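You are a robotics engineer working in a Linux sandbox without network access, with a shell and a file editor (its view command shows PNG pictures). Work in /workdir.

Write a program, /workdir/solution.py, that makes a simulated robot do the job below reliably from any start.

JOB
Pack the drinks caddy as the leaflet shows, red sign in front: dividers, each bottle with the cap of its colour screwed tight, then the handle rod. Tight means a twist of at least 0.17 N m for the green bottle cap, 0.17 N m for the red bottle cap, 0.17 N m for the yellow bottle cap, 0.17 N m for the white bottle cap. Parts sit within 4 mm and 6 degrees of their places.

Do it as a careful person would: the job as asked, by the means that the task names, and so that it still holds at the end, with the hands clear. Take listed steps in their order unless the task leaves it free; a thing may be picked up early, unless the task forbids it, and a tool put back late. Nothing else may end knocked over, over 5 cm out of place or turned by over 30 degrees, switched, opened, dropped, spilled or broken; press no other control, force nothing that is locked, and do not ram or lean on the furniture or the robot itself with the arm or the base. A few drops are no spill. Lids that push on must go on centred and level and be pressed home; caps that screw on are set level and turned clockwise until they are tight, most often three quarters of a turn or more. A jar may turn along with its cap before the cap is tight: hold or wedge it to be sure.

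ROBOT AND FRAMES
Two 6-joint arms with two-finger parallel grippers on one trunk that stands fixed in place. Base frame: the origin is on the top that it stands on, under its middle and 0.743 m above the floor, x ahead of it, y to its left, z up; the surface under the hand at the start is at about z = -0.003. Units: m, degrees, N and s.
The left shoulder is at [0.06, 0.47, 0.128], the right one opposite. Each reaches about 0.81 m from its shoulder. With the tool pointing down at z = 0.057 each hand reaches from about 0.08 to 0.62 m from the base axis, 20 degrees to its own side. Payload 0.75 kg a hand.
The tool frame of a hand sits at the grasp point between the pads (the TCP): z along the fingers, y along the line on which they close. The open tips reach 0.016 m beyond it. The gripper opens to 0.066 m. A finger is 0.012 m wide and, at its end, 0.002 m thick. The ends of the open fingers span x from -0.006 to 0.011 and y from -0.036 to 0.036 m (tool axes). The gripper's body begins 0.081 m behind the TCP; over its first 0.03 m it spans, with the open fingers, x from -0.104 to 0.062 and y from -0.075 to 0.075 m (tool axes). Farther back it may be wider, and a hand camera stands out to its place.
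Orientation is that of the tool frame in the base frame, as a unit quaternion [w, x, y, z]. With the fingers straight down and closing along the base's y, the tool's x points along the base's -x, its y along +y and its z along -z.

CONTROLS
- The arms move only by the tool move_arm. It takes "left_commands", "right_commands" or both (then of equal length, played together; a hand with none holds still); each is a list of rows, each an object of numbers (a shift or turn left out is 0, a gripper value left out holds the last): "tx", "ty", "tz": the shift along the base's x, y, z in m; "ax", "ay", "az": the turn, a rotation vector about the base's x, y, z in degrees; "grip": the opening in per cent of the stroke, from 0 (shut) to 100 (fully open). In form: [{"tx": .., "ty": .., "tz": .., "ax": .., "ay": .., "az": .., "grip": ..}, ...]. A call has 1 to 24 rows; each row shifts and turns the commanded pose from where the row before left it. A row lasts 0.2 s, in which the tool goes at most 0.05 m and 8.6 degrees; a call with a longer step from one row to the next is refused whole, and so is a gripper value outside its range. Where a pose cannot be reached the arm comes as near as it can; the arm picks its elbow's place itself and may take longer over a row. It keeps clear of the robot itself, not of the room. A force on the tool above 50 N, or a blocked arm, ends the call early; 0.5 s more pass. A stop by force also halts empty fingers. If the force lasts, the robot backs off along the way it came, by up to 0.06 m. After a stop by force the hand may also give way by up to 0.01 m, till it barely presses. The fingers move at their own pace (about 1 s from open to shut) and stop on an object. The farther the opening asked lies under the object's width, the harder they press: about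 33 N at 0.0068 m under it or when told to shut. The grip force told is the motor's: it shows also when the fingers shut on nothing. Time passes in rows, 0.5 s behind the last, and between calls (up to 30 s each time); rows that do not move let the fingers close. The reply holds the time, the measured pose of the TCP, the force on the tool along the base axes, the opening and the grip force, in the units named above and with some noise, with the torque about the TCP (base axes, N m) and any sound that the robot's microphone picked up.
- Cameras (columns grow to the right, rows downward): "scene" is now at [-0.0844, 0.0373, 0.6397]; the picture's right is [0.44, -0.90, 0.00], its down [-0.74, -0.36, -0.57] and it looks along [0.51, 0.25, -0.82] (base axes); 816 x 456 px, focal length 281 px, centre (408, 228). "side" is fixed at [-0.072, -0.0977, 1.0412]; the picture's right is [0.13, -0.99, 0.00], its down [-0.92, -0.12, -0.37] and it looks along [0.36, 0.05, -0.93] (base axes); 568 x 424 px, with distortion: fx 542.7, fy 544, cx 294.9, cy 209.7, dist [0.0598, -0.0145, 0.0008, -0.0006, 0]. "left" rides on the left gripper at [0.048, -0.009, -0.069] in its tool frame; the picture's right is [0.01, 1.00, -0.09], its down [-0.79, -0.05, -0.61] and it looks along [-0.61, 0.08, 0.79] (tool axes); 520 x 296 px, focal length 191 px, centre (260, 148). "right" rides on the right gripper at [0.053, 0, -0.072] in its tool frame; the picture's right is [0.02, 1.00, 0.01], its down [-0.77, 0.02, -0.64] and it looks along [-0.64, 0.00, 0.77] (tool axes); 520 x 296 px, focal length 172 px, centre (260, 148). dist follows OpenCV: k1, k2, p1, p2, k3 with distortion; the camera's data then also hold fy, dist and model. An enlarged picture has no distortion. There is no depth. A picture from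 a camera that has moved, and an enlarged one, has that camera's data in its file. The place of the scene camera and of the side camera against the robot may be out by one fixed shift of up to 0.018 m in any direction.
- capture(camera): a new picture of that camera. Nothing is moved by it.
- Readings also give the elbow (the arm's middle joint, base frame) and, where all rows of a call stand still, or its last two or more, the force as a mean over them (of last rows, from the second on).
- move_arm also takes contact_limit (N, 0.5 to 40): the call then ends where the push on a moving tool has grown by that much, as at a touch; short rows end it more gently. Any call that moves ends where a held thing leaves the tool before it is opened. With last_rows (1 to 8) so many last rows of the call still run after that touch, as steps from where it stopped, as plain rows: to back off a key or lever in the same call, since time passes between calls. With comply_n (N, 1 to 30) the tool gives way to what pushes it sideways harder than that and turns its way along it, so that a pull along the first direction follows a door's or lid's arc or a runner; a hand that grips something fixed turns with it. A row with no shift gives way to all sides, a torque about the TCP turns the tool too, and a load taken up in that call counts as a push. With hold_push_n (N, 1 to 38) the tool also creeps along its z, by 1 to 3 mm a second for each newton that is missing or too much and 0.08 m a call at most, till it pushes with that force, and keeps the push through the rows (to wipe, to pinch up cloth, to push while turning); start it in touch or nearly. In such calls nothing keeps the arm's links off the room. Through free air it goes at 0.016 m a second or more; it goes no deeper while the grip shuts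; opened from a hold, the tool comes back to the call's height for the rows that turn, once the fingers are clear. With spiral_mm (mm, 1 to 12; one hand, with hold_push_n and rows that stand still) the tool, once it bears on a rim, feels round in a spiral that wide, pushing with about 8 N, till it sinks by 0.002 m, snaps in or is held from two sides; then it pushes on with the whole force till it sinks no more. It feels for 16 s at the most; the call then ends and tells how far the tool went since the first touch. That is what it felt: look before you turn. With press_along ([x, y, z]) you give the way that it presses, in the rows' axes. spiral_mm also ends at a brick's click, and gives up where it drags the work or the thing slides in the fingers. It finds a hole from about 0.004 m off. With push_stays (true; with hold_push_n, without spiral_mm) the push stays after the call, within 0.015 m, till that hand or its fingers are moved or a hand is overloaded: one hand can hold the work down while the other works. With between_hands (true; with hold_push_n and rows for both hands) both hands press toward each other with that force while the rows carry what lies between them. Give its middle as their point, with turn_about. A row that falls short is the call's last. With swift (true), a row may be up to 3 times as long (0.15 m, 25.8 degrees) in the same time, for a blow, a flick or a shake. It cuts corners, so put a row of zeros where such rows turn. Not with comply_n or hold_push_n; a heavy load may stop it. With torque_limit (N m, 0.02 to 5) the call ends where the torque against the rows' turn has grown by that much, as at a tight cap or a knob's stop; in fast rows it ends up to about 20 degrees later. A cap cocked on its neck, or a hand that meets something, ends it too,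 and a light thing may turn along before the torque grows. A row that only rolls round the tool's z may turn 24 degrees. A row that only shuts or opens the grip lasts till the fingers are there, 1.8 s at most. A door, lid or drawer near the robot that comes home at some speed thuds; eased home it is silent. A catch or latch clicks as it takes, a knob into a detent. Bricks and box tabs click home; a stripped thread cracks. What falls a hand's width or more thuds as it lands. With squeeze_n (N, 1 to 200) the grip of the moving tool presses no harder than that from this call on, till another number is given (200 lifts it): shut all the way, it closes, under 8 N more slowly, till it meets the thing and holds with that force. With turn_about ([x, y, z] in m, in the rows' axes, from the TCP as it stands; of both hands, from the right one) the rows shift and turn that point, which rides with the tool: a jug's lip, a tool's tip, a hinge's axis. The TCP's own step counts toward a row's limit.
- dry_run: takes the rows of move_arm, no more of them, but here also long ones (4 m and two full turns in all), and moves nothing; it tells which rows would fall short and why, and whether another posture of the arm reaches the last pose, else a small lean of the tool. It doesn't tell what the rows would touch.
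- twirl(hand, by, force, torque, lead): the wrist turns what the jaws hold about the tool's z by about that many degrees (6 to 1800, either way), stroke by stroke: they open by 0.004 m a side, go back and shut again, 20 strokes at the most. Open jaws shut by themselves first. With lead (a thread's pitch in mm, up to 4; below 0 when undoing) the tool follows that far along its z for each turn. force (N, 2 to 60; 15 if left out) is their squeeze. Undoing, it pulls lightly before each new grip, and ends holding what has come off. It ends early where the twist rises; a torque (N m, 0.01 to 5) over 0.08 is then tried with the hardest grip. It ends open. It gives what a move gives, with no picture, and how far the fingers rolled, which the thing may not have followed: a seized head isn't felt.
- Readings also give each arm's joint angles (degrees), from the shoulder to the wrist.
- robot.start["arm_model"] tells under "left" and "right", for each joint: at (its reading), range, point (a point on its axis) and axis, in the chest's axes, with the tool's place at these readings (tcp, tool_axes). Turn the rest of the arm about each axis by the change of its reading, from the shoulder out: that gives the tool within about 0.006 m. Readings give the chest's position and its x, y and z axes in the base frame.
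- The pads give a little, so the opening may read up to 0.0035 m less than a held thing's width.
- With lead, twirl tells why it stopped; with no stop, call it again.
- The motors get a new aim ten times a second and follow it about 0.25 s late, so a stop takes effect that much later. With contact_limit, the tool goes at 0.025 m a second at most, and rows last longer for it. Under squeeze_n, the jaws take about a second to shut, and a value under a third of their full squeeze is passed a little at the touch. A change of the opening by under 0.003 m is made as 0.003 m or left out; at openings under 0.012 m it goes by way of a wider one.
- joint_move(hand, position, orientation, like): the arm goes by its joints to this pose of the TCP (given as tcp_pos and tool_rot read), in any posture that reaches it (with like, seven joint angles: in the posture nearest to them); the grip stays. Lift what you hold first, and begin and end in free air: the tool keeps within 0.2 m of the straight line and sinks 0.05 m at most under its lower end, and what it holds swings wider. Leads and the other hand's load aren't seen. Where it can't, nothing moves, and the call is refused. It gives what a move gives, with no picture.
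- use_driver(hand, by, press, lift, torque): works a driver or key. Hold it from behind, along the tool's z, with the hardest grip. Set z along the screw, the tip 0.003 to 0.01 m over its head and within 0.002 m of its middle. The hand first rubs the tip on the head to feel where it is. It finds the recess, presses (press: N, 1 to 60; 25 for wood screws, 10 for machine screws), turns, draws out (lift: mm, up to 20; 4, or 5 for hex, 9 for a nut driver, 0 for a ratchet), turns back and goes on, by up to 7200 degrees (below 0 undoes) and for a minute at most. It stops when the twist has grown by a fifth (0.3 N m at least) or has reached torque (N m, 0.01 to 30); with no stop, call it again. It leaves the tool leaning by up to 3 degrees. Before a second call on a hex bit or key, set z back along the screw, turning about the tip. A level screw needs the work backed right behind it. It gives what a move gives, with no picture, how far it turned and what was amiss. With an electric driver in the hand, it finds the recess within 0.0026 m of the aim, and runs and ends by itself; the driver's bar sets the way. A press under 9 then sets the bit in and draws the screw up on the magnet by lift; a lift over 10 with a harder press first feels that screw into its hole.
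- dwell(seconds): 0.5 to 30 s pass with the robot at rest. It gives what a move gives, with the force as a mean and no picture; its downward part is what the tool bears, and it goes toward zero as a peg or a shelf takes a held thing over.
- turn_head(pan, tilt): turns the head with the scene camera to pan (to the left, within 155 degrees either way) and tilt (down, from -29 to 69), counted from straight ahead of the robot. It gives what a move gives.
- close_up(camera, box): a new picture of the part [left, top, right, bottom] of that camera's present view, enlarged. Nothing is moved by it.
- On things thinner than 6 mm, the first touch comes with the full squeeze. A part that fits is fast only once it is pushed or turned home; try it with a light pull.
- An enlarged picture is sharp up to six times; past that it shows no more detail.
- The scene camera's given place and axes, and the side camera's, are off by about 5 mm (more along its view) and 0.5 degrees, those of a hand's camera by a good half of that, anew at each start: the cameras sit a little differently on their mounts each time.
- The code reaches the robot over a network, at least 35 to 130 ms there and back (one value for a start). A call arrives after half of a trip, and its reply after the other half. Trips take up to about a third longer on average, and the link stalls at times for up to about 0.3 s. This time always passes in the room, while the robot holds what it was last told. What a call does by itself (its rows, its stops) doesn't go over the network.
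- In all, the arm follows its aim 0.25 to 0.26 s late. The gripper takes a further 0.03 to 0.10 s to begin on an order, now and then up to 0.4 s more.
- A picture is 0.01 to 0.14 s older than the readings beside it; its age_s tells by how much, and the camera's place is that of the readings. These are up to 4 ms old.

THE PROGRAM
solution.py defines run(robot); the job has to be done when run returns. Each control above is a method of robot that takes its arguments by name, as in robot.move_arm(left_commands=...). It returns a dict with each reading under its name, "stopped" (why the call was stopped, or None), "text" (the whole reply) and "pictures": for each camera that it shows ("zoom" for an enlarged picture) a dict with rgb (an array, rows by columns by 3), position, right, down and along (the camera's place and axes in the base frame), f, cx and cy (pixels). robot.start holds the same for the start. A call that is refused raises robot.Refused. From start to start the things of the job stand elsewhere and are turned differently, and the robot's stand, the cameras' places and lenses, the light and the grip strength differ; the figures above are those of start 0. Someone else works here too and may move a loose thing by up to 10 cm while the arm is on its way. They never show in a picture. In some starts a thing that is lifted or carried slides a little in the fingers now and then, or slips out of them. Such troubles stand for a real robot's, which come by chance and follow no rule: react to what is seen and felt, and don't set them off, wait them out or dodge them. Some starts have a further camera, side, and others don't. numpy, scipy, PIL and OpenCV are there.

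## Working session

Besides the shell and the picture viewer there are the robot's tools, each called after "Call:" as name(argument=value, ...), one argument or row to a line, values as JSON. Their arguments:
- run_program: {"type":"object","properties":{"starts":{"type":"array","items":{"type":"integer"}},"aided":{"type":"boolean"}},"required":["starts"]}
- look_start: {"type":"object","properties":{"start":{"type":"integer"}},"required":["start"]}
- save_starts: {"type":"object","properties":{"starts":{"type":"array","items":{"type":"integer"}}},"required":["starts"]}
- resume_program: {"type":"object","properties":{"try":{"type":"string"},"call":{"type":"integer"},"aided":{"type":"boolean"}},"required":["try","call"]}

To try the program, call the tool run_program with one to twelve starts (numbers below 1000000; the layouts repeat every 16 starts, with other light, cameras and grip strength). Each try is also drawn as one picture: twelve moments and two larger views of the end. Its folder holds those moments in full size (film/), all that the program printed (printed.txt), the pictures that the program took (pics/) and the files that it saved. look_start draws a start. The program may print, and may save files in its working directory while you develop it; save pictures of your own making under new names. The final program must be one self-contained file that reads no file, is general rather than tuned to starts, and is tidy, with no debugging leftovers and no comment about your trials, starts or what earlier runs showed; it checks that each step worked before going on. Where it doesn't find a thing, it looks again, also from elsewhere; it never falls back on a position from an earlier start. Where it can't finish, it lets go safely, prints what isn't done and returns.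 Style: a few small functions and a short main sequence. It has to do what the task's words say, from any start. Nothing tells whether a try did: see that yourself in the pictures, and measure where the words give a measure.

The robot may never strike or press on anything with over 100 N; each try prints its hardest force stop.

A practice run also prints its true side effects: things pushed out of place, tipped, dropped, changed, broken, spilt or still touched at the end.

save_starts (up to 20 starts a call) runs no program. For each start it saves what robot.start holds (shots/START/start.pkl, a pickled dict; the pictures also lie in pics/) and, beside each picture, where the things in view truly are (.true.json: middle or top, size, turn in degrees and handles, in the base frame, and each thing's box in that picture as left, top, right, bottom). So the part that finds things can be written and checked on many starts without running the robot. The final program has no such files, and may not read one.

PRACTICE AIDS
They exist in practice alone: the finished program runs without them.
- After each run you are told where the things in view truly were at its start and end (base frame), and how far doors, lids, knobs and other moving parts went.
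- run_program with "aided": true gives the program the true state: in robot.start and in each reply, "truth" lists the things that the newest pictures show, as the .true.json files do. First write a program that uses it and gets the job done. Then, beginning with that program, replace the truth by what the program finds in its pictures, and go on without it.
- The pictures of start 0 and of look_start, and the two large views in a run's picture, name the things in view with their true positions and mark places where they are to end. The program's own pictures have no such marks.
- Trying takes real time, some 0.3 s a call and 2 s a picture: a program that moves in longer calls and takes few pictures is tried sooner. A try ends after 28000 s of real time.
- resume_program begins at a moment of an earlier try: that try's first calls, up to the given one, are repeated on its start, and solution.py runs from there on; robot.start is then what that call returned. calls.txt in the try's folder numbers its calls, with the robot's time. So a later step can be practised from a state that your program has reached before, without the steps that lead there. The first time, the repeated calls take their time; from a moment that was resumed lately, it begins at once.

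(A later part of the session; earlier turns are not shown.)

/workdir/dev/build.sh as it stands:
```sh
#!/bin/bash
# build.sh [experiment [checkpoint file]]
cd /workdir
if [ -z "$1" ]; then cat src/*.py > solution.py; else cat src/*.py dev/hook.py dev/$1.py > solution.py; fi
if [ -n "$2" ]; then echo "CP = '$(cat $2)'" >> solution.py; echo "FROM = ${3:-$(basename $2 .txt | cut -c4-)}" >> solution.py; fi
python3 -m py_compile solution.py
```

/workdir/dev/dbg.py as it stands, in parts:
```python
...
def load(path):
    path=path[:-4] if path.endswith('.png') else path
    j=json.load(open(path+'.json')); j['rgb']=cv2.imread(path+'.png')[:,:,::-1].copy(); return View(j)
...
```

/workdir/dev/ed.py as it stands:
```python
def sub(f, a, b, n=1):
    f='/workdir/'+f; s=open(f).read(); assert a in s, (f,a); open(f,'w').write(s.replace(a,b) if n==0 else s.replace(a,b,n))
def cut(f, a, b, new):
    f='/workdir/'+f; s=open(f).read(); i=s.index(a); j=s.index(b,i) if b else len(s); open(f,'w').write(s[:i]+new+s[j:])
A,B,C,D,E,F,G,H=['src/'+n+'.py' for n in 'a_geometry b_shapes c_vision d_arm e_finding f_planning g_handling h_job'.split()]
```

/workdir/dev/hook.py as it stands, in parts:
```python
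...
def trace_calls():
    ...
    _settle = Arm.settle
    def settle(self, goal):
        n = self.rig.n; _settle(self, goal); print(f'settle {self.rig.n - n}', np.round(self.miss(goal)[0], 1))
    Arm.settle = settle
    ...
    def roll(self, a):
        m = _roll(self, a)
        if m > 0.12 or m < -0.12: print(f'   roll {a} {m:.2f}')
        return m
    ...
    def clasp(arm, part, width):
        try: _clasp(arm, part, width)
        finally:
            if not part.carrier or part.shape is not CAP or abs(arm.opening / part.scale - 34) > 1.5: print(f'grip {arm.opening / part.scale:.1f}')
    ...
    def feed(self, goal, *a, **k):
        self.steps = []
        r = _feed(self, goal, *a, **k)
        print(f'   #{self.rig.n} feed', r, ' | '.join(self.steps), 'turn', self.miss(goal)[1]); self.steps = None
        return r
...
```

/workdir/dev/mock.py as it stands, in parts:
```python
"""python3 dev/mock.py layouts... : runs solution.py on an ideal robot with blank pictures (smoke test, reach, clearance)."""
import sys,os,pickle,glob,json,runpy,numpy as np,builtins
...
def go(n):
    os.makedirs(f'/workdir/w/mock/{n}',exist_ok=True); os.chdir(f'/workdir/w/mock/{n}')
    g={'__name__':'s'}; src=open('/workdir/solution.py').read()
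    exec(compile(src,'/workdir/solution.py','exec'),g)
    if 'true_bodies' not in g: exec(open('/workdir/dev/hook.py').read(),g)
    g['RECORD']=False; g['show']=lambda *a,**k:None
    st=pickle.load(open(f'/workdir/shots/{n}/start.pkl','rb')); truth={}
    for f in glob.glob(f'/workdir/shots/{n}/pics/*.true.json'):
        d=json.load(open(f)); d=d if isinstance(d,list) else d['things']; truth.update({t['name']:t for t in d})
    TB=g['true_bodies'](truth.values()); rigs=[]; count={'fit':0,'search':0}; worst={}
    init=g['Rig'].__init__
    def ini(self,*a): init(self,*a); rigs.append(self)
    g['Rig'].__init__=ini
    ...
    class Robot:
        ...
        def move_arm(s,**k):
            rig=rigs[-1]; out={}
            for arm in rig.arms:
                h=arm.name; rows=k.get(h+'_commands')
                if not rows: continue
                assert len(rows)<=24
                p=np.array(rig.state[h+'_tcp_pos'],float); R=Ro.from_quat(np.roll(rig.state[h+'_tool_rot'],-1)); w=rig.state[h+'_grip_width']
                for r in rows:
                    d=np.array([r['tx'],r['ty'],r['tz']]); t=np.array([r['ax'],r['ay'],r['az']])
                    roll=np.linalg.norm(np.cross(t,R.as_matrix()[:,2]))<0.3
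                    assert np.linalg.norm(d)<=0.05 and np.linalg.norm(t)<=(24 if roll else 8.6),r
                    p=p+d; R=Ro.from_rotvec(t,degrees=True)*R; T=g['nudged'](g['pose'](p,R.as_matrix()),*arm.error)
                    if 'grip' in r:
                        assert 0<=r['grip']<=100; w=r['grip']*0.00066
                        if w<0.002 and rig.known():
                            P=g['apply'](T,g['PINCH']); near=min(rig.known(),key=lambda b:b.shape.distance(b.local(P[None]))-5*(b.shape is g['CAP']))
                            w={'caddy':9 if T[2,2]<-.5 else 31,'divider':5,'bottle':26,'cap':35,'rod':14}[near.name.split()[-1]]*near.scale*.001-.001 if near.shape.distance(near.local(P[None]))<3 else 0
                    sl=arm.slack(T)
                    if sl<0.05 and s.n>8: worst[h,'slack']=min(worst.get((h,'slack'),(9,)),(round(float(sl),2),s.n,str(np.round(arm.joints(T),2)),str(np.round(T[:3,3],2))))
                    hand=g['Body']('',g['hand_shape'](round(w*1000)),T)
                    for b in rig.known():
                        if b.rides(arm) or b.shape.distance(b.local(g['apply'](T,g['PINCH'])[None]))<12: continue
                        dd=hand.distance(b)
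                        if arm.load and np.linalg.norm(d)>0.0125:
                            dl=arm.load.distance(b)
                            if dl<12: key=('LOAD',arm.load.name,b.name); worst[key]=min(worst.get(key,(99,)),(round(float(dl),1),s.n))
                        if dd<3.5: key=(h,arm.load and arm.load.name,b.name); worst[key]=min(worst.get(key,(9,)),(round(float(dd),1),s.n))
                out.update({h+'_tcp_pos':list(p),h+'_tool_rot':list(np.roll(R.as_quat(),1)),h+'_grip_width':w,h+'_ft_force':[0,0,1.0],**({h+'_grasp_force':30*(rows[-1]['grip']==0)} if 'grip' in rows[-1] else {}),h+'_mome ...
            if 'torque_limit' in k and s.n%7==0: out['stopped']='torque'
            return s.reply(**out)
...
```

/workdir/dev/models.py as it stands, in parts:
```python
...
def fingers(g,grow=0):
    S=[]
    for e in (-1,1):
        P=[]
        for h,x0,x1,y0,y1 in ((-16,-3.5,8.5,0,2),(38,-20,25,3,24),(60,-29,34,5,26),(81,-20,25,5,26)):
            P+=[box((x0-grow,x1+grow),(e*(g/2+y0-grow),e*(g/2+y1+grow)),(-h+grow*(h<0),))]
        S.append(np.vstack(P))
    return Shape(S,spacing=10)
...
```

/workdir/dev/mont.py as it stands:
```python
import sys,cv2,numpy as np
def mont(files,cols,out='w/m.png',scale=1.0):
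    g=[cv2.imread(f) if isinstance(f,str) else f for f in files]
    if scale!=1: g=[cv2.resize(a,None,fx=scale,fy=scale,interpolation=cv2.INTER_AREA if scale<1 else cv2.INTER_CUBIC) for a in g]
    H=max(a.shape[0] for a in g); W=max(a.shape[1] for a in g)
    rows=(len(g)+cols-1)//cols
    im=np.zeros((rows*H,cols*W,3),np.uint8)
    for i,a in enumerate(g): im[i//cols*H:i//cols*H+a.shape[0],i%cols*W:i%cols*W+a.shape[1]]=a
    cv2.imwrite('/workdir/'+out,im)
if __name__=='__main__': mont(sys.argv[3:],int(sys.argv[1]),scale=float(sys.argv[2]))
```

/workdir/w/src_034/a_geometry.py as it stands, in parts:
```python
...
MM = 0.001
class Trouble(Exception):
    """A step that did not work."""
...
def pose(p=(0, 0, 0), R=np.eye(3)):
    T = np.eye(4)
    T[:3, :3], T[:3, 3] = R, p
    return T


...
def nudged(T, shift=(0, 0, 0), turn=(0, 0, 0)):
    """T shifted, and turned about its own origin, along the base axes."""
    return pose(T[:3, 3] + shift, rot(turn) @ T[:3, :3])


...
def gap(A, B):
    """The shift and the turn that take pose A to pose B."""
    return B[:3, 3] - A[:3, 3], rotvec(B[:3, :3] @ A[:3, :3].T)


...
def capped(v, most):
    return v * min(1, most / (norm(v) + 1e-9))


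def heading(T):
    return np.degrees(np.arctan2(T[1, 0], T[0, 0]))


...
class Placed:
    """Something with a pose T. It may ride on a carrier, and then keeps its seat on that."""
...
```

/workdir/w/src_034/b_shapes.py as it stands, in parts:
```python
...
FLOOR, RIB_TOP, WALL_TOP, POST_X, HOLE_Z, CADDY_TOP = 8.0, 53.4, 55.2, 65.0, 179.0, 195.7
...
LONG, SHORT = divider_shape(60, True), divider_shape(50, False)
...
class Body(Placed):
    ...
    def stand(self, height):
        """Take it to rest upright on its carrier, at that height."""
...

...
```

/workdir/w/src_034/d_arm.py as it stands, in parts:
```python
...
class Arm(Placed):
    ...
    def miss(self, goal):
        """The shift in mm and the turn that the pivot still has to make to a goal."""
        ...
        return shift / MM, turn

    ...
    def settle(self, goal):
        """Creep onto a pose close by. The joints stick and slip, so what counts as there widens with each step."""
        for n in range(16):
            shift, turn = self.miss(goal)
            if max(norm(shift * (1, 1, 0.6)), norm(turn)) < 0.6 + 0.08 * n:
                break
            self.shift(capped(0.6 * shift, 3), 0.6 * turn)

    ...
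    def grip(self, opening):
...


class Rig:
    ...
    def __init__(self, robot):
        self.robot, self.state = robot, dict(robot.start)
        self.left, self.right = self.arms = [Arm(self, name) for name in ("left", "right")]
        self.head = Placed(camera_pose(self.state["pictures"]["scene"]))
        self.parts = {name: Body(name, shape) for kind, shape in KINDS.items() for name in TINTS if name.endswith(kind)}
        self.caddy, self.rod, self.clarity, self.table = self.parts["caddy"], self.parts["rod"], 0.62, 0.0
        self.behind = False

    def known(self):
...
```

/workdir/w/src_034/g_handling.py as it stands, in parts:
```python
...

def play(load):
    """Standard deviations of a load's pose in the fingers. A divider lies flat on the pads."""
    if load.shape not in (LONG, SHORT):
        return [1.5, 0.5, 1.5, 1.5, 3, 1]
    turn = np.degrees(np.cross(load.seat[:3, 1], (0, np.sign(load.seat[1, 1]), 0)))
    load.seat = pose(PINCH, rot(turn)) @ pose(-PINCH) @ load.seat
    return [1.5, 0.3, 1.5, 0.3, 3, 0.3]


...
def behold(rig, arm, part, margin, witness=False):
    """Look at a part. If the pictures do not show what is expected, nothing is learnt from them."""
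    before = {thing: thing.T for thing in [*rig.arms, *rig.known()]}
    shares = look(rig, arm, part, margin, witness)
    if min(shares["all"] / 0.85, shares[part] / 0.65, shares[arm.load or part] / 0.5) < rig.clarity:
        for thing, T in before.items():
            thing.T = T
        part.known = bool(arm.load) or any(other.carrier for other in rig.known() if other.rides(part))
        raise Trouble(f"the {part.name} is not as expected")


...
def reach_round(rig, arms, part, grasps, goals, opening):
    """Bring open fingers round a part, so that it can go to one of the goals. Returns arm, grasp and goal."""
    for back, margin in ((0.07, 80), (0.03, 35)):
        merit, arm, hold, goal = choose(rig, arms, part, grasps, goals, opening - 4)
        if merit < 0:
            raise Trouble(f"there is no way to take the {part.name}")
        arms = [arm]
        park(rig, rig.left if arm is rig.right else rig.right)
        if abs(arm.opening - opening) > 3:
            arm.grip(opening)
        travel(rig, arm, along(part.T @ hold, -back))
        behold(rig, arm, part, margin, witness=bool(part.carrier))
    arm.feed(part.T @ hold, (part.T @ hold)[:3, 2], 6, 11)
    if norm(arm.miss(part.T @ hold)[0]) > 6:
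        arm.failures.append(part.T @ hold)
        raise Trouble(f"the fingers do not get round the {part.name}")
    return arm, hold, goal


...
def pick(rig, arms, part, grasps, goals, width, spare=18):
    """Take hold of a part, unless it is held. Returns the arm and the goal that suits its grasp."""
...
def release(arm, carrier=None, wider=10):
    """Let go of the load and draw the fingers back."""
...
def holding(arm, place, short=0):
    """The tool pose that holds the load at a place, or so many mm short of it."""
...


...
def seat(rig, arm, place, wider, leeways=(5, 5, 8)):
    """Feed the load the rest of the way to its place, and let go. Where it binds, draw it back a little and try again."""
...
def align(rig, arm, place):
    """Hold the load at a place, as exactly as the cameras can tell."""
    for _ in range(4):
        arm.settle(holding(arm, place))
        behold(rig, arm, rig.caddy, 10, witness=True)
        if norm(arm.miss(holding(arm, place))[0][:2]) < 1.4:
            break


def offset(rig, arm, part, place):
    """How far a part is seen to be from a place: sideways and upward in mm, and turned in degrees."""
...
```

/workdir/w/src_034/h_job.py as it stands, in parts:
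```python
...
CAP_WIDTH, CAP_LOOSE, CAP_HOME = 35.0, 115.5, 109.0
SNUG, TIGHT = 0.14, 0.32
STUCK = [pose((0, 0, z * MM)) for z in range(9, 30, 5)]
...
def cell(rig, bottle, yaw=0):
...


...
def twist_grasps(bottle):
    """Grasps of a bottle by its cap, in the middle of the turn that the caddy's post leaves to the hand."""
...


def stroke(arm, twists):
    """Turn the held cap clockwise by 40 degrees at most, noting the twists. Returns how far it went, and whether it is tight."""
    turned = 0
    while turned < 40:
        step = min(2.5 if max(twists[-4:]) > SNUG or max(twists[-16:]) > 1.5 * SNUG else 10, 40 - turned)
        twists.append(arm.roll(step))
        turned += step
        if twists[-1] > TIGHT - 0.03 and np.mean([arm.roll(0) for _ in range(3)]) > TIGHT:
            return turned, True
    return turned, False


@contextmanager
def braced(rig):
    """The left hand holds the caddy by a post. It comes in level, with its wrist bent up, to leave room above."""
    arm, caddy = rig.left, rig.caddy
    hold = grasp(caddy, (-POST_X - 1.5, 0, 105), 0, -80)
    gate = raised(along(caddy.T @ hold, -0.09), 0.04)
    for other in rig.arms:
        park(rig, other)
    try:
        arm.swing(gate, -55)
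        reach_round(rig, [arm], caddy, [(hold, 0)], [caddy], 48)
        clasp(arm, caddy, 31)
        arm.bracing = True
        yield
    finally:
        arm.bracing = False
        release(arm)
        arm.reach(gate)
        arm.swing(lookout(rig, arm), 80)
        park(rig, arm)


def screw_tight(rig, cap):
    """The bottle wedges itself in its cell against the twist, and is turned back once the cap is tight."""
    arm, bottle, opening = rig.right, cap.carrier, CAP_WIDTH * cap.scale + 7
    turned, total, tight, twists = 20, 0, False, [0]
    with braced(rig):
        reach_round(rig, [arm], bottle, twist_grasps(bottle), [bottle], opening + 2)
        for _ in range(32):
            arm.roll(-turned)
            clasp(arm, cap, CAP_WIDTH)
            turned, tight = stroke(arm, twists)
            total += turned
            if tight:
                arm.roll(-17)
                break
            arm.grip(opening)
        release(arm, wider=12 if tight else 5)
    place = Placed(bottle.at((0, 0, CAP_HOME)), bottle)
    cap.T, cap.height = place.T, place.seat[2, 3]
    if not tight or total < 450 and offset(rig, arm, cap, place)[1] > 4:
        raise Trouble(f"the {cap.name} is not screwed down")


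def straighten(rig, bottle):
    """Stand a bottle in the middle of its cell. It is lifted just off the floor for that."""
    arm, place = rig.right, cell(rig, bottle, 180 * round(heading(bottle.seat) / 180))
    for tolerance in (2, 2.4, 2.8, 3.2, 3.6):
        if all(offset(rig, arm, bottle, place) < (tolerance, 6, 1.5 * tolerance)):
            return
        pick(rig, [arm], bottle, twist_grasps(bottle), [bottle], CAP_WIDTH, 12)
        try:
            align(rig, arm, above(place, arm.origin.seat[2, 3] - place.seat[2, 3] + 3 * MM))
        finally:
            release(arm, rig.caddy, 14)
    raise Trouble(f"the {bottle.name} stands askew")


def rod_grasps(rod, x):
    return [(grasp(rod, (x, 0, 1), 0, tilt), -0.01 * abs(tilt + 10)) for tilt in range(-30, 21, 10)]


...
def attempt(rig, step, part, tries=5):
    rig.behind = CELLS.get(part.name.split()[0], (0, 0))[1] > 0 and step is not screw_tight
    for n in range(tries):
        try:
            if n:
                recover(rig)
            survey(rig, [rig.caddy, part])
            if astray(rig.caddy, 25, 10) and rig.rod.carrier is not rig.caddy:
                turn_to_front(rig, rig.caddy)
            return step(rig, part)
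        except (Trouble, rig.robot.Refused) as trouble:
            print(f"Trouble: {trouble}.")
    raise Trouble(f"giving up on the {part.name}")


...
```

```bash
cd /workdir && ls runs/035_start5/film; python3 dev/mont.py 2 1.0 $(ls runs/035_start5/film/* | tail -2)
```

```text
00_0s.png
01_55s.png
02_93s.png
03_131s.png
04_183s.png
05_253s.png
06_318s.png
07_440s.png
08_604s.png
09_746s.png
10_874s.png
11_1000s.png
```

View /workdir/w/m.png

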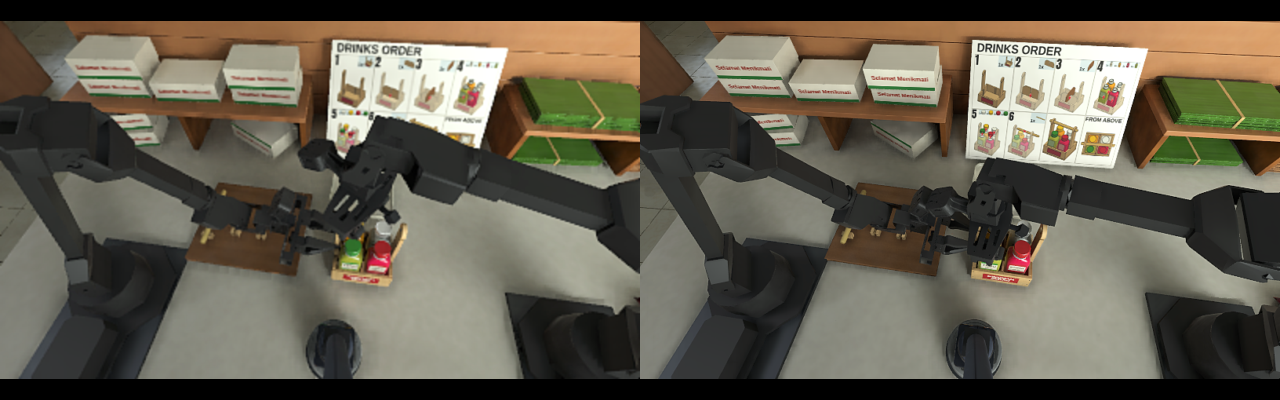

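```bash
cd /workdir && for f in runs/03[0-4]_*/log.txt; do grep -B3 "not as expected" $f | grep -E "look|MOVED" | cut -c1-75 | sed 's/ corr.*//' | awk -v f=${f:5:10} 'BEGIN{printf "%s: ", f}{printf "%s |", $0}END{print ""}' | sed 's/  */ /g'; done | cut -c1-700; echo; grep -h -B7 "fingers missed the .* bottle\|missed the rod" runs/034_start[45]/log.txt | grep -v "^choose\|CHECK" | cut -c1-230
```

```text
030_start4: 
031_start0: #114 MOVED caddy 13 20 0 -56 0 |#116 v28 look left caddy 0.33 ALL0.36 load 0.50 est [37.43 18.87 87.51 16.3 |
031_start1: 
031_start2: 
031_start3: #421 v72 look left caddy 0.47 ALL0.47 load 0.44 est [-143.92 -14.77 88.5 |#431 v75 look left caddy 0.39 ALL0.40 load 0.43 est [-123.49 -17.92 102.7 |#440 v78 look left caddy 0.46 ALL0.46 load 0.45 est [-116.43 -18.78 108.8 |
032_start0: #699 v181 look right white bottle 0.48 ALL0.56 |#701 v182 look right white bottle 0.44 ALL0.44 |#1531 v294 look right white bottle 0.37 |#1949 v369 look right caddy 0.78 load 0.26 est [31.64 27.4 73.78 3.82] tr |
032_start1: #345 v92 look right yellow bottle 0.60 ALL0.57 |#347 v93 look right yellow bottle 0.57 ALL0.52 | #1702 MOVED caddy 4 0 0 -9 0 |#1706 v279 look right white bottle 0.16 ALL0.31 |#1718 v281 look right caddy 0.62 ALL0.52 |#1726 v283 look right caddy 0.67 ALL0.55 |#1728 v284 look right caddy 0.66 ALL0.51 |#1736 v286 look right caddy 0.53 ALL0.52 |#1744 v288 look right caddy 0.60 ALL0.50 |
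032_start2: 
032_start3: #15 MOVED caddy -67 29 0 2 0 |#16 v4 look right caddy 0.16 ALL0.27 |#415 v109 look right white bottle 0.50 ALL0.49 |#807 v217 look left white bottle 0.41 load 0.65 est [ 23.71 26.6 174.77 - |#815 v219 look left white bottle 0.35 ALL0.58 load 0.65 est [ 25.34 28.69 |#2240 v467 look right white bottle 0.27 |#2265 v476 look right caddy 0.63 load 0.00 est [41.61 29.37 74.71 -0.41] tr |#2270 v479 look right caddy 0.63 load 0.45 est [35.59 25.71 96.95 3.5 ] tr |#2280 v481 look right caddy 0.72 load 0.21 est [30.18 29.11 79.67 0.25] tr |#2284 v484 look right caddy 0.67 load 0.58 est [32.86 26.76 91.9 -0.65] tr |#2293 v486 look right caddy 0.71 load 0.00 est [31.68 28.47 77.91 -0.29] tr 
034_start4: #571 MOVED green cap -11 59 0 0 0 |#572 v137 look left green cap 0.00 ALL0.53 |
034_start5: #299 v74 look right red bottle 0.64 ALL0.51 |#301 v75 look right red bottle 0.62 ALL0.48 |
034_start6: #1431 v209 look right white bottle 0.59 ALL0.56 |#1433 v210 look right white bottle 0.63 ALL0.52 |
034_start7: #140 v39 look left short divider 0.01 ALL0.32 |#1309 v196 look right white bottle 0.72 ALL0.57 |#1311 v197 look right white bottle 0.69 ALL0.51 |#1340 v201 look right white bottle 0.72 ALL0.55 |#1342 v202 look right white bottle 0.69 ALL0.52 |#1371 v206 look right white bottle 0.70 ALL0.55 |#1373 v207 look right white bottle 0.69 ALL0.52 |#1402 v211 look right white bottle 0.69 ALL0.57 |#1404 v212 look right white bottle 0.67 ALL0.51 |#1433 v216 look right white bottle 0.71 ALL0.56 |#1435 v217 look right white bottle 0.68 ALL0.51 |

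#252 v65 look right red bottle 0.49  corr [-0.03  0.62  4.6 ] [-0.08 -0.74  0.25] 1s
#254 v66 look right red bottle 0.60  corr [ 1.2  -1.15 -0.32] [ 0.36  0.12 -0.2 ] 1s
   #261 feed True 3.1,10.0,-29.4 F0.0 | 2.8,7.3,-24.5 F0.5 | 1.2,5.0,-18.1 F0.4 | -0.6,1.9,-14.2 F1.5 | 0.2,1.6,-8.1 F1.4 | 1.0,1.0,-3.4 F1.7 | 1.3,0.2,5.3 F0.2 turn [ 0.41 -0.44  0.03]
grip 30.6
Trouble: the fingers missed the red bottle.
--
#429 v104 look right white bottle 0.65  corr [0.96 0.45 1.86] [-0.49 -0.22  0.13] 1s
#431 v105 look right white bottle 0.65  corr [ 1.3   1.76 -0.76] [-0.4   0.22 -0.15] 1s
   #437 feed True -3.1,13.6,-25.7 F2.1 | -2.6,11.8,-20.9 F2.2 | -1.9,9.1,-16.0 F2.2 | 0.3,5.0,-10.6 F3.0 | 0.5,2.5,-4.5 F3.3 | 1.5,2.0,4.1 F3.1 turn [ 0.41 -0.32 -0.07]
grip 30.8
Trouble: the fingers missed the white bottle.
--
#1749 v266 look left rod 0.91  corr [-0.17 -5.68 -1.84] [-0.84 -0.    0.52] 1s
#1751 v267 look left rod 0.90  corr [ 1.36  1.3  -1.04] [0.17 0.08 0.49] 1s
   #1756 feed True 4.9,-1.3,-22.0 F2.7 | 4.0,-0.4,-16.7 F2.8 | 2.7,-0.5,-12.0 F4.2 | 1.2,-1.4,-5.3 F3.6 | -0.4,0.8,0.0 F3.5 turn [-0.05 -0.2  -0.26]
grip 28.3
Trouble: the fingers missed the rod.
--
#381 v96 look right yellow bottle 0.46 ALL0.58  corr [ -4.85   2.99 -10.98] [-0.95 -0.52  0.91] 1s
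#383 v97 look right yellow bottle 0.58  corr [-2.33  0.91  9.57] [-1.05 -0.56 -0.32] 1s
   #391 feed True 5.3,11.8,-40.4 F2.0 | 4.7,13.3,-33.0 F2.0 | 3.8,14.2,-23.2 F2.2 | 2.3,13.7,-16.5 F3.0 | -0.2,9.6,-11.5 F3.3 | 0.8,4.8,-7.7 F3.5 | 0.0,2.0,-1.1 F3.4 | -0.3,-1.0,1.1 F3.6 turn [ 0.1   0.23 -0.27]
grip 31.4
Trouble: the fingers missed the yellow bottle.
```

```bash
cd /workdir && python3 - <<'E'
exec(open('/workdir/dev/ed.py').read())
sub(D,'''    def settle(self, goal):
        """Creep onto a pose close by. The joints stick and slip, so what counts as there widens with each step."""''','''    def settle(self, goal, within):
        """Creep to within so many mm and degrees of a pose. The joints stick and slip, so that widens with each step."""''')
sub(D,"< 0.6 + 0.08 * n:","< within + 0.08 * n:")
sub(G,"arm.settle(holding(arm, place))","arm.settle(holding(arm, place), 0.6)")
sub(G,'''    arm.feed(part.T @ hold, (part.T @ hold)[:3, 2], 6, 11)
''','''    if arm.feed(part.T @ hold, (part.T @ hold)[:3, 2], 6, 11):
        arm.settle(part.T @ hold, 1.7)
''')
sub(G,'''    if min(shares["all"] / 0.85, shares[part] / 0.65, shares[arm.load or part] / 0.5) < rig.clarity:
''','''    overall = max(shares["all"], (shares["all"] + shares[part]) / 2)
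    if min(overall / 0.85, shares[part] / 0.65, shares[arm.load or part] / 0.5) < rig.clarity * 0.97 ** rig.retries:
''')
sub(D,"        self.behind = False\n","        self.behind, self.retries = False, 0\n")
sub(H,'''    for n in range(tries):
        try:
            if n:
''','''    for rig.retries in range(tries):
        try:
            if rig.retries:
''')
cut(H,"def stroke(arm, twists):","@contextmanager",'''def stroke(arm, cap, twists):
    """Turn a cap clockwise by 40 degrees at most, noting the twists, and let go. Returns whether it is tight.

    A twist that lasts once the fingers are open comes from something that the hand has met.
    """
    turned, resisted = 0, False
    clasp(arm, cap, CAP_WIDTH)
    while turned < 40 and not resisted:
        step = min(2.5 if max(twists[-4:]) > SNUG or max(twists[-16:]) > 1.5 * SNUG else 10, 40 - turned)
        twists.append(arm.roll(step))
        turned += step
        resisted = twists[-1] > TIGHT - 0.03 and np.mean([arm.roll(0) for _ in range(3)]) > TIGHT
    arm.grip(CAP_WIDTH * cap.scale + 7)
    if resisted and arm.roll(0) < TIGHT / 2:
        return True
    arm.roll(-turned)
    return False


''')
cut(H,"def screw_tight(rig, cap):","def straighten",'''def screw_tight(rig, cap):
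    """The bottle wedges itself in the middle of its cell against the twist, and is turned back once the cap is tight."""
    arm, bottle, twists = rig.right, cap.carrier, [0]
    with braced(rig):
        _, hold, _ = reach_round(rig, [arm], bottle, twist_grasps(bottle), [bottle], CAP_WIDTH * cap.scale + 9)
        to_middle = gap(bottle.T, cell(rig, bottle).T)[0] * (1, 1, 0)
        arm.roll(-20)
        for n in range(32):
            arm.settle(nudged(bottle.T @ hold, capped(to_middle, 0.4 * n * MM), (0, 0, 20)), 1.5)
            if stroke(arm, cap, twists):
                break
            cap.stand(max(cap.height - 0.33 * MM, CAP_HOME * cap.scale * MM))
        else:
            raise Trouble(f"the {cap.name} does not get tight")
        clasp(arm, cap, CAP_WIDTH)
        arm.roll(-11)
        release(arm, wider=12)
        bottle.T, cap.seat[:2, 3] = nudged(bottle.T, to_middle), 0
        behold(rig, arm, bottle, 35)


''')
s=open('dev/hook.py').read()
s=s.replace('''    def settle(self, goal):
        n = self.rig.n; _settle(self, goal); print(f'settle {self.rig.n - n}', np.round(self.miss(goal)[0], 1))''','''    def settle(self, goal, within):
        n = self.rig.n; m = np.round(np.r_[self.miss(goal)], 1); _settle(self, goal, within)
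        if self.rig.n > n: print(f'settle {self.rig.n - n}', np.round(self.miss(goal)[0], 1), *(['from', m] if within > 1 else []))''')
open('dev/hook.py','w').write(s)
E
ls runs/034_start4 | grep -v "^[vk][0-9]\|^cp_"; for s in 4 5 6; do grep DONE runs/034_start$s/log.txt | tail -5 | sed 's/  */ /g' | awk '{printf "%s | ", $0} END{print ""}'; done; grep -h "roll -17" runs/03[24]*/log.txt | tr '\n' ' '
```

```text
calls.txt
film
film.png
log.txt
pics
printed.txt
solution.py
DONE est [-27.78 -23.87 65.7 -0.17] true [-28. -24. 65. 1.] tilt 0 2s | DONE est [ 26.82 -24.02 65.39 -0.71] true [ 27. -24. 65. 0.] tilt 0 34s | DONE est [-29.06 25.13 65.27 -0.24] true [-29. 25. 65. -1.] tilt 0 36s | DONE est [25.56 24.57 65.34 1.86] true [25. 25. 65. 0.] tilt 0 116s | DONE est [ 0.39 -0.06 166.57 0.11] true [ 1. 0.03 166. 0. ] tilt 12 192s | 
DONE est [-26.98 -22.45 67.21 1.39] true [-26.91 -21.44 64. 2. ] tilt 0 361s | DONE est [ 29.96 -24.73 64.49 -0.56] true [ 30.32 -24.45 64. 0. ] tilt 0 3s | DONE est [-27.79 24.68 66.6 0.9 ] true [-27.33 24.6 64. -1. ] tilt 0 34s | DONE est [28.32 24.73 64.89 0.72] true [28.76 24.54 64. 1. ] tilt 0 2s | DONE est [ -0.28 -0.39 165.22 0.34] true [ 0. 0. 164. 0.] tilt 2 166s | 
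DONE est [-30.45 -26.57 71.6 -2.02] true [-29.92 -25.97 70. -1. ] tilt 0 2s | DONE est [ 30.43 -26.49 71.49 -0. ] true [ 31.11 -26.1 70. 1. ] tilt 0 64s | DONE est [-32.13 28.49 70.12 1.05] true [-31.07 27.1 70. 1. ] tilt 0 2s | DONE est [30.99 27.04 71.71 -0.54] true [31.99 27.9 70. -2. ] tilt 0 37s | DONE est [ -0.37 -0.05 182.31 0.13] true [ 0. 0. 180. 0.] tilt 9 150s | 
   roll -17 -0.56    roll -17 -0.12    roll -17 -0.42    roll -17 -0.31    roll -17 -0.33 
```

```bash
cd /workdir && grep -B5 -A1 "roll -17" runs/03[24]*/log.txt | sed 's/runs\///; s/\/log.txt.//; s/  */ /g' | cut -c1-110 | awk '{printf "%s | ", $0} END{print ""}' | sed 's/03[24]_start[0-9] roll//g'; sed -n 421,457p runs/034_start4/log.txt | grep -v "^choose" | sed 's/  */ /g' | cut -c1-200
```

```text
 2.5 0.26 |  2.5 0.33 |  0 0.33 |  0 0.31 |  0 0.32 |  -17 -0.56 | 032_start0#1172 v268 look right green bottle 0.75 corr [-2.74 0.13 0.56] [ 0.25 -0.34 -0.51] 2s | -- |  2.5 0.29 |  2.5 0.38 |  0 0.35 |  0 0.33 |  0 0.29 |  -17 -0.12 | 032_start2#970 v218 look right green bottle 0.80 corr [-0.17 0.27 1.12] [ 0.17 -0.17 -0.09] 2s | -- |  0 0.28 |  2.5 0.65 |  0 0.61 |  0 0.57 |  0 0.61 |  -17 -0.42 | 032_start3#1230 v252 look right red bottle 0.72 corr [-1.35 -0.16 1.03] [ 0.14 -0.18 0.53] 3s | -- | 034_start5 #767 feed True 1.1,-0.8,-27.7 F3.3 | 0.7,0.0,-22.3 F2.9 | 0.7,-0.2,-16.7 F3.7 | -0.2,0.7,-11.3 F3.9 |  10 0.50 |  0 0.53 |  0 0.50 |  0 0.47 |  -17 -0.31 | 034_start5DONE est [-28.07 -25.1 114.98 2.6 ] true [-27. -25. 119. 45.] tilt 0 252s | -- |  2.5 0.25 |  2.5 0.42 |  0 0.38 |  0 0.36 |  0 0.36 |  -17 -0.33 | 034_start7 #880 MOVED caddy 2 3 1 0 1 | 
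CHECKPOINT 18 1630 time 1682.2
#1632 v235 look right white bottle 0.68 corr [ 0.03 0.05 -0.01] [ 0.02 -0.01 -0.03] 2s
#1635 v237 look right white bottle 0.68 corr [ 0.78 -1.29 0.55] [-0.01 0.1 -0.15] 2s
#1638 v239 look right white bottle 0.61 corr [ 0.39 1.42 -0.88] [ 0.18 0.11 -0.06] 2s
 #1645 feed True 1.1,1.1,-23.6 F1.4 | 0.3,0.6,-20.3 F1.9 | 0.1,0.6,-15.7 F2.9 | -1.5,0.8,-13.6 F0.4 | -1.2,0.6,-10.5 F3.4 | 0.1,-0.2,-3.5 F3.4 | 0.1,0.1,1.0 F2.9 turn [ 0.05 -0.13 -0. ]
grip 33.4
settle 11 [ 0.2 -0.2 1.2]
#1659 v241 look right caddy 0.74 load 0.65 est [29.21 24.28 67.43 -0.26] true [28. 24. 67. -1.] tilt 0 corr [ 0.43 0.89 -0.15] [-0.19 0.08 -0.14] 1s
settle 6 [ 0.7 -0.1 -0.2]
#1667 v243 look right caddy 0.75 load 0.64 est [28.28 24.08 68.7 -0.49] true [27. 24. 68. -1.] tilt 1 corr [-0.04 0.55 -0.16] [-0.32 0.04 0.01] 1s
#1671 v245 look right white bottle 0.62 corr [-0.55 -0.47 -0.02] [-0.24 -0.07 0.09] 2s
#1674 v247 look right white bottle 0.67 corr [-0.2 -0.8 0.9] [0.19 0.03 0.05] 2s
#1678 v249 look right white bottle 0.64 corr [ 0.39 0.05 -0.9 ] [0.64 0.07 0.04] 2s
 #1683 feed True 1.2,-1.5,-22.8 F3.9 | 1.5,0.7,-14.6 F3.0 | 1.1,-0.4,-10.0 F3.0 | -0.8,-0.4,-5.5 F2.3 | -0.7,0.7,1.1 F2.8 turn [-0.29 0.2 -0.04]
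grip 33.2
settle 9 [-0.2 1.1 0.8]
#1695 v251 look right caddy 0.73 load 0.62 est [29.77 25.17 67.96 -0. ] true [29. 25. 67. -1.] tilt 0 corr [0.35 0.54 0.62] [-0.12 -0.19 -0.06] 1s
settle 4 [ 0.3 -0.1 0.1]
#1701 v253 look right caddy 0.74 load 0.65 est [28.49 24.71 68.18 -0.4 ] true [27. 25. 68. -1.] tilt 1 corr [ 0.09 0.58 -0.23] [-0.4 -0.05 -0.05] 1s
#1705 v255 look right white bottle 0.66 corr [-0.63 -0.94 -0.02] [-0.12 0.19 0.07] 2s
#1709 v257 look right white bottle 0.66 corr [-0.03 0.01 0.3 ] [-0.08 -0.09 0.2 ] 2s
#1712 v259 look right white bottle 0.66 corr [ 0.02 -0.09 -0.1 ] [ 0.31 -0.1 -0.08] 2s
 #1718 feed True 1.9,-1.7,-25.7 F0.9 | 2.1,0.4,-17.5 F2.2 | -1.4,-0.1,-14.6 F2.8 | -2.1,1.2,-8.5 F2.5 | -1.1,0.7,-2.9 F3.4 | -0.1,0.4,1.6 F3.6 turn [-0.05 -0.1 -0.05]
grip 33.2
settle 10 [-1. 0.4 0.5]
#1731 v261 look right caddy 0.74 load 0.62 est [29.44 25.54 67.94 0.07] true [29. 26. 67. 0.] tilt 0 corr [ 0.55 0.94 -0.59] [-0.07 0.11 -0.19] 1s
settle 4 [ 0.1 -0.6 -0.4]
#1737 v263 look right caddy 0.74 load 0.64 est [27.9 24.43 69.2 0.59] true [27. 25. 69. 0.] tilt 1 corr [0.01 0.37 0.17] [-0.16 0. 0.12] 2s
#1741 v265 look right white bottle 0.64 corr [-0.29 -0.6 0.89] [-0.01 0.03 -0.07] 2s
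DONE est [25.56 24.57 65.34 1.86] true [25. 25. 65. 0.] tilt 0 116s
CHECKPOINT 19 1741 time 1776.2
```

```bash
cd /workdir && python3 - <<'E'
exec(open('/workdir/dev/ed.py').read())
cut(G,"def play(load):","    turn = np.degrees(np.cross",'''def play(load):
    """Standard deviations of a load's pose in the fingers. A divider lies flat on the pads; a bottle in its cell stays upright."""
    if load.shape not in (LONG, SHORT):
        return [1, 0.5, 1, 0.2, 0.2, 1] if load.height else [1.5, 0.5, 1.5, 1.5, 3, 1]
''')
cut(H,"def stroke(arm, cap, twists):","@contextmanager",'''def stroke(arm, cap, twists):
    """Turn a cap clockwise by 40 degrees at most, noting the twists, and let go. Returns whether it is tight.

    A twist that lasts once the fingers are open comes from something that the hand has met.
    Under a tight cap the bottle has wedged itself in its cell, and is turned back.
    """
    turned, tight, opening = 0, False, CAP_WIDTH * cap.scale + 7
    clasp(arm, cap, CAP_WIDTH)
    while turned < 40 and not tight:
        step = min(2.5 if max(twists[-4:]) > SNUG or max(twists[-16:]) > 1.5 * SNUG else 10, 40 - turned)
        twists.append(arm.roll(step))
        turned += step
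        tight = twists[-1] > TIGHT - 0.03 and np.mean([arm.roll(0) for _ in range(3)]) > TIGHT
    arm.grip(opening)
    if tight and arm.roll(0) < TIGHT / 2:
        clasp(arm, cap, CAP_WIDTH)
        if arm.roll(-UNWEDGE) > -SNUG:
            return True
        turned -= UNWEDGE
        arm.grip(opening)
    arm.roll(-turned)
    return False


''')
sub(H,'''        clasp(arm, cap, CAP_WIDTH)
        arm.roll(-11)
''','')
sub(H,'''"""The bottle wedges itself in the middle of its cell against the twist, and is turned back once the cap is tight."""''','''"""Stroke by stroke, the hand is kept upright and eased over the middle of the cell."""''')
sub(H,"SNUG, TIGHT = 0.14, 0.32","SNUG, TIGHT, UNWEDGE = 0.14, 0.32, 11")
cut(H,"def straighten(rig, bottle):","def rod_grasps",'''def straighten(rig, bottle):
    """Lift a bottle just off the floor to the middle of its cell. If it lands aside, the next aim makes up for that."""
    arm, place, aim = rig.right, cell(rig, bottle, 180 * round(heading(bottle.seat) / 180)), np.zeros(2)
    for n, tolerance in enumerate((2, 2.2, 2.5, 2.8, 3.2)):
        if all(offset(rig, arm, bottle, place) < (tolerance, 6, 1.5 * tolerance)):
            return
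        aim += capped(0.5 * (place.seat - bottle.seat)[:2, 3], 1.5 * MM * bool(n))
        pick(rig, [arm], bottle, twist_grasps(bottle), [bottle], CAP_WIDTH, 12)
        try:
            align(rig, arm, Placed(nudged(place.seat, (*aim, (arm.origin.seat - place.seat)[2, 3] + 3 * MM)), rig.caddy))
        finally:
            release(arm, rig.caddy, 12)
    raise Trouble(f"the {bottle.name} stands askew")


''')
E
sed -n 418,486p runs/034_start5/log.txt | grep "load\|MOVED\|Trouble" | sed 's/  */ /g; s/corr.*//' | cut -c1-150 | head -14; sed -n 168,190p runs/034_start4/log.txt | grep -v ^choose | sed 's/  */ /g' | cut -c1-210;  sed -n 10,24p runs/034_start5/log.txt | grep -v ^choose | sed 's/  */ /g' | cut -c1-210
```

```text
#1455 v216 look right caddy 0.64 load 0.64 est [-29.05 -24.35 70.2 -0.35] true [-29.81 -23.59 67. 1. ] tilt 0 
#1460 v218 look right caddy 0.61 load 0.66 est [-26.67 -23.43 68.82 0.01] true [-26.91 -21.44 67. 1. ] tilt 2 
#1467 v220 look right caddy 0.62 load 0.71 est [-27.85 -25.12 71.29 -0.62] true [-28.76 -24.54 70. 1. ] tilt 3 
#1497 v228 look right caddy 0.62 load 0.69 est [-29.11 -24.85 68.44 -0.74] true [-29.81 -23.59 66. 1. ] tilt 1 
#1505 v230 look right caddy 0.64 load 0.70 est [-26.41 -24.94 69.33 -0.05] true [-27.81 -23.49 68. 2. ] tilt 2 
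#1511 v232 look right caddy 0.64 load 0.67 est [-27.36 -24.45 70.08 -0.15] true [-27.86 -22.49 69. 2. ] tilt 3 
#1545 v240 look right caddy 0.63 load 0.69 est [-28.32 -24.75 68.06 -0.39] true [-28.81 -23.54 66. 1. ] tilt 1 
#1551 v242 look right caddy 0.64 load 0.65 est [-27.55 -24.05 70.32 -0.41] true [-28.86 -22.54 69. 2. ] tilt 3 
#1556 v244 look right caddy 0.63 load 0.66 est [-28.44 -24.51 69.75 0.04] true [-28.86 -22.54 69. 2. ] tilt 4 
#1587 v252 look right caddy 0.63 load 0.64 est [-29.53 -24.84 70.39 -0.39] true [-29.81 -23.59 67. 2. ] tilt 1 
#1594 v254 look right caddy 0.64 load 0.66 est [-28.18 -24.66 69.65 -0.4 ] true [-28.81 -23.54 67. 2. ] tilt 2 
#1605 v256 look right caddy 0.63 load 0.67 est [-27.03 -24.22 68.79 0.01] true [-27.86 -22.49 67. 2. ] tilt 3 
#1608 v258 look right caddy 0.63 load 0.66 est [-28.86 -24.44 70.22 0.13] true [-29.86 -22.59 69. 2. ] tilt 3 
#1643 v266 look right caddy 0.64 load 0.70 est [-28.98 -25.48 68.5 -1.2 ] true [-29.75 -24.59 67. 0. ] tilt 1 
grip 24.5
 #469 feed False 1.5,1.5,-42.3 F1.8 | -0.7,-1.9,-39.4 F1.3 | 0.4,-0.9,-35.3 F2.6 | -0.5,-1.8,-32.2 F2.7 | -0.1,-0.4,-27.9 F3.1 | -0.3,-0.4,-23.5 F2.2 | -2.8,-1.5,-23.6 F10.9 turn [-0.13 0.35 -0.52]
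#475 v109 look right white bottle 0.62 corr [ 4.17 -1.26 -3.27] [-0.45 -0.27 -0.74] 1s
#477 v110 look right white bottle 0.63 corr [-0.05 -0.24 -0.31] [ 0.38 -0.18 -0.04] 1s
 #483 feed True -5.6,4.4,-26.8 F2.5 | -5.1,4.1,-21.1 F3.2 | -1.9,2.5,-15.9 F4.1 | -3.3,2.3,-10.1 F2.1 | -0.6,0.5,-4.9 F3.3 | 0.1,-0.5,1.7 F1.8 turn [ 0.07 -0.03 0.19]
grip 25.2
 #485 STOP
Trouble: stopped in row 5 (right hand): the held thing left the tool; the commanded pose is now the measured one.
 #486 MOVED white bottle -5 -2 -1 1 0
#491 v111 caddy [186.03 -39.78 -3.28] -89.6 moved [ 0.08 0.03 -0.07] [ 0.02 -0.04 -0.02] ([0.182, -0.037, 0.087], -90.0)
locate [('white bottle', False)] False 2s
#494 v113 look right caddy 0.73 corr [-4.25 1.72 0.19] [ 0.28 -0.55 1.2 ] 1s
locate [('white bottle', False)] False 2s
#498 v115 look left caddy 0.65 corr [-4.23 -7.01 -1. ] [ 0.83 -0.24 0.02] 1s
locate [('white bottle', False)] False 2s
locate [('white bottle', True)] True 2s
#504 v118 look right white bottle 0.62 corr [-1.82 1.36 -1.25] [ 0.26 0.1 -0.06] 1s
#506 v119 look right white bottle 0.61 corr [0.93 1.16 0.49] [-0.37 0.08 -0.17] 1s
#17 v5 look right caddy 0.72 corr [-4.14 0.33 5.92] [-1.64 1.49 -0.43] 1s
#20 v6 look right caddy 0.73 corr [-0.49 0.46 -1.08] [-0.82 -0.31 0.17] 1s
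 #26 feed True 0.3,0.6,-23.6 F1.6 | 0.1,-0.3,-19.7 F3.7 | -0.1,0.3,-13.4 F2.6 | -0.5,0.8,-7.7 F2.6 | -0.4,0.6,-3.0 F2.3 | -0.4,0.7,1.3 F1.4 turn [-0.26 0.09 0.14]
grip 8.9
#32 v8 look right caddy 0.73 load 0.73 est [ 0. -0. 90.08 0. ] true [ 0. 0. 97. 0.] tilt 5 corr [-1.81 -3.35 5.41] [0.17 0.64 0.39] 3s
 #43 feed True 9.3,8.7,-26.9 F-1.8 | 5.7,5.4,-22.0 F-1.8 | 3.0,-0.2,-22.8 F-1.0 | 1.8,1.2,-21.8 F-6.6 | 0.9,2.4,-16.7 F-6.3 | -0.8,0.8,-14.1 F-5.4 | -1.6,-5.1,-14.4 F-2.7 | -1.8,-1.4,-9.7 F-1.3 | -0.7,0.1,-5.6 
#45 v10 look right caddy 0.74 load 0.74 est [ 0. 0. 90.08 0. ] true [ 0. 0. 92. 0.] tilt 1 corr [-0.61 0.41 0.83] [-0.3 -0.22 0.3 ] 2s
 #47 feed False 0.6,1.5,-14.5 F-1.1 | 1.5,-2.0,-12.1 F7.3 turn [-0.25 -0.26 -0.34]
#57 v11 caddy [185.51 -37.3 -5.41] -89.7 moved [ 0.51 2.7 -0.05] [0.01 0.24 0.33] ([0.194, -0.041, 0.082], 91.0)
Trouble: the caddy does not face the front.
#59 v12 caddy [185.63 -37.31 -5.47] 90.3 moved [ 0.13 -0.01 -0.06] [-0. 0.34 0.02] ([0.194, -0.041, 0.082], 91.0)
```

```bash
cd /workdir && python3 - <<'E'
exec(open('/workdir/dev/ed.py').read())
sub(H,"(-POST_X - 1.5, 0, 105)","(-POST_X - 2.5, 0, 92)")
s=open('dev/mock.py').read()
s=s.replace("h+'_moment':[0,0,0.4*(s.n%40>30)]","h+'_moment':[0,0,0.4*(s.n%40>30)*(w<0.037)*(rows[-1]['az']<=0)]")
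open('dev/mock.py','w').write(s)
E
dev/build.sh e10; (OMP_NUM_THREADS=1 python3 dev/mock.py 8 9 2>&1 | tail -8 | cut -c1-900) & (OMP_NUM_THREADS=1 python3 dev/mock.py 10 11 2>&1 | tail -8 | cut -c1-900); wait; grep -h SLOW w/mock/{8,9,10,11}/log.txt | head
```

```text
10 calls 948 {('left', None, 'yellow bottle'): (3.2, 614), ('right', None, 'yellow cap'): (2.9, 626), ('right', None, 'red cap'): (3.1, 793)} []
11 calls 1031 {('right', None, 'yellow cap'): (2.7, 681), ('right', None, 'green cap'): (2.6, 839)} []
8 calls 990 {('right', None, 'yellow cap'): (3.0, 653), ('right', None, 'red cap'): (3.4, 833)} []
9 calls 990 {('right', None, 'yellow cap'): (2.9, 679)} []
```

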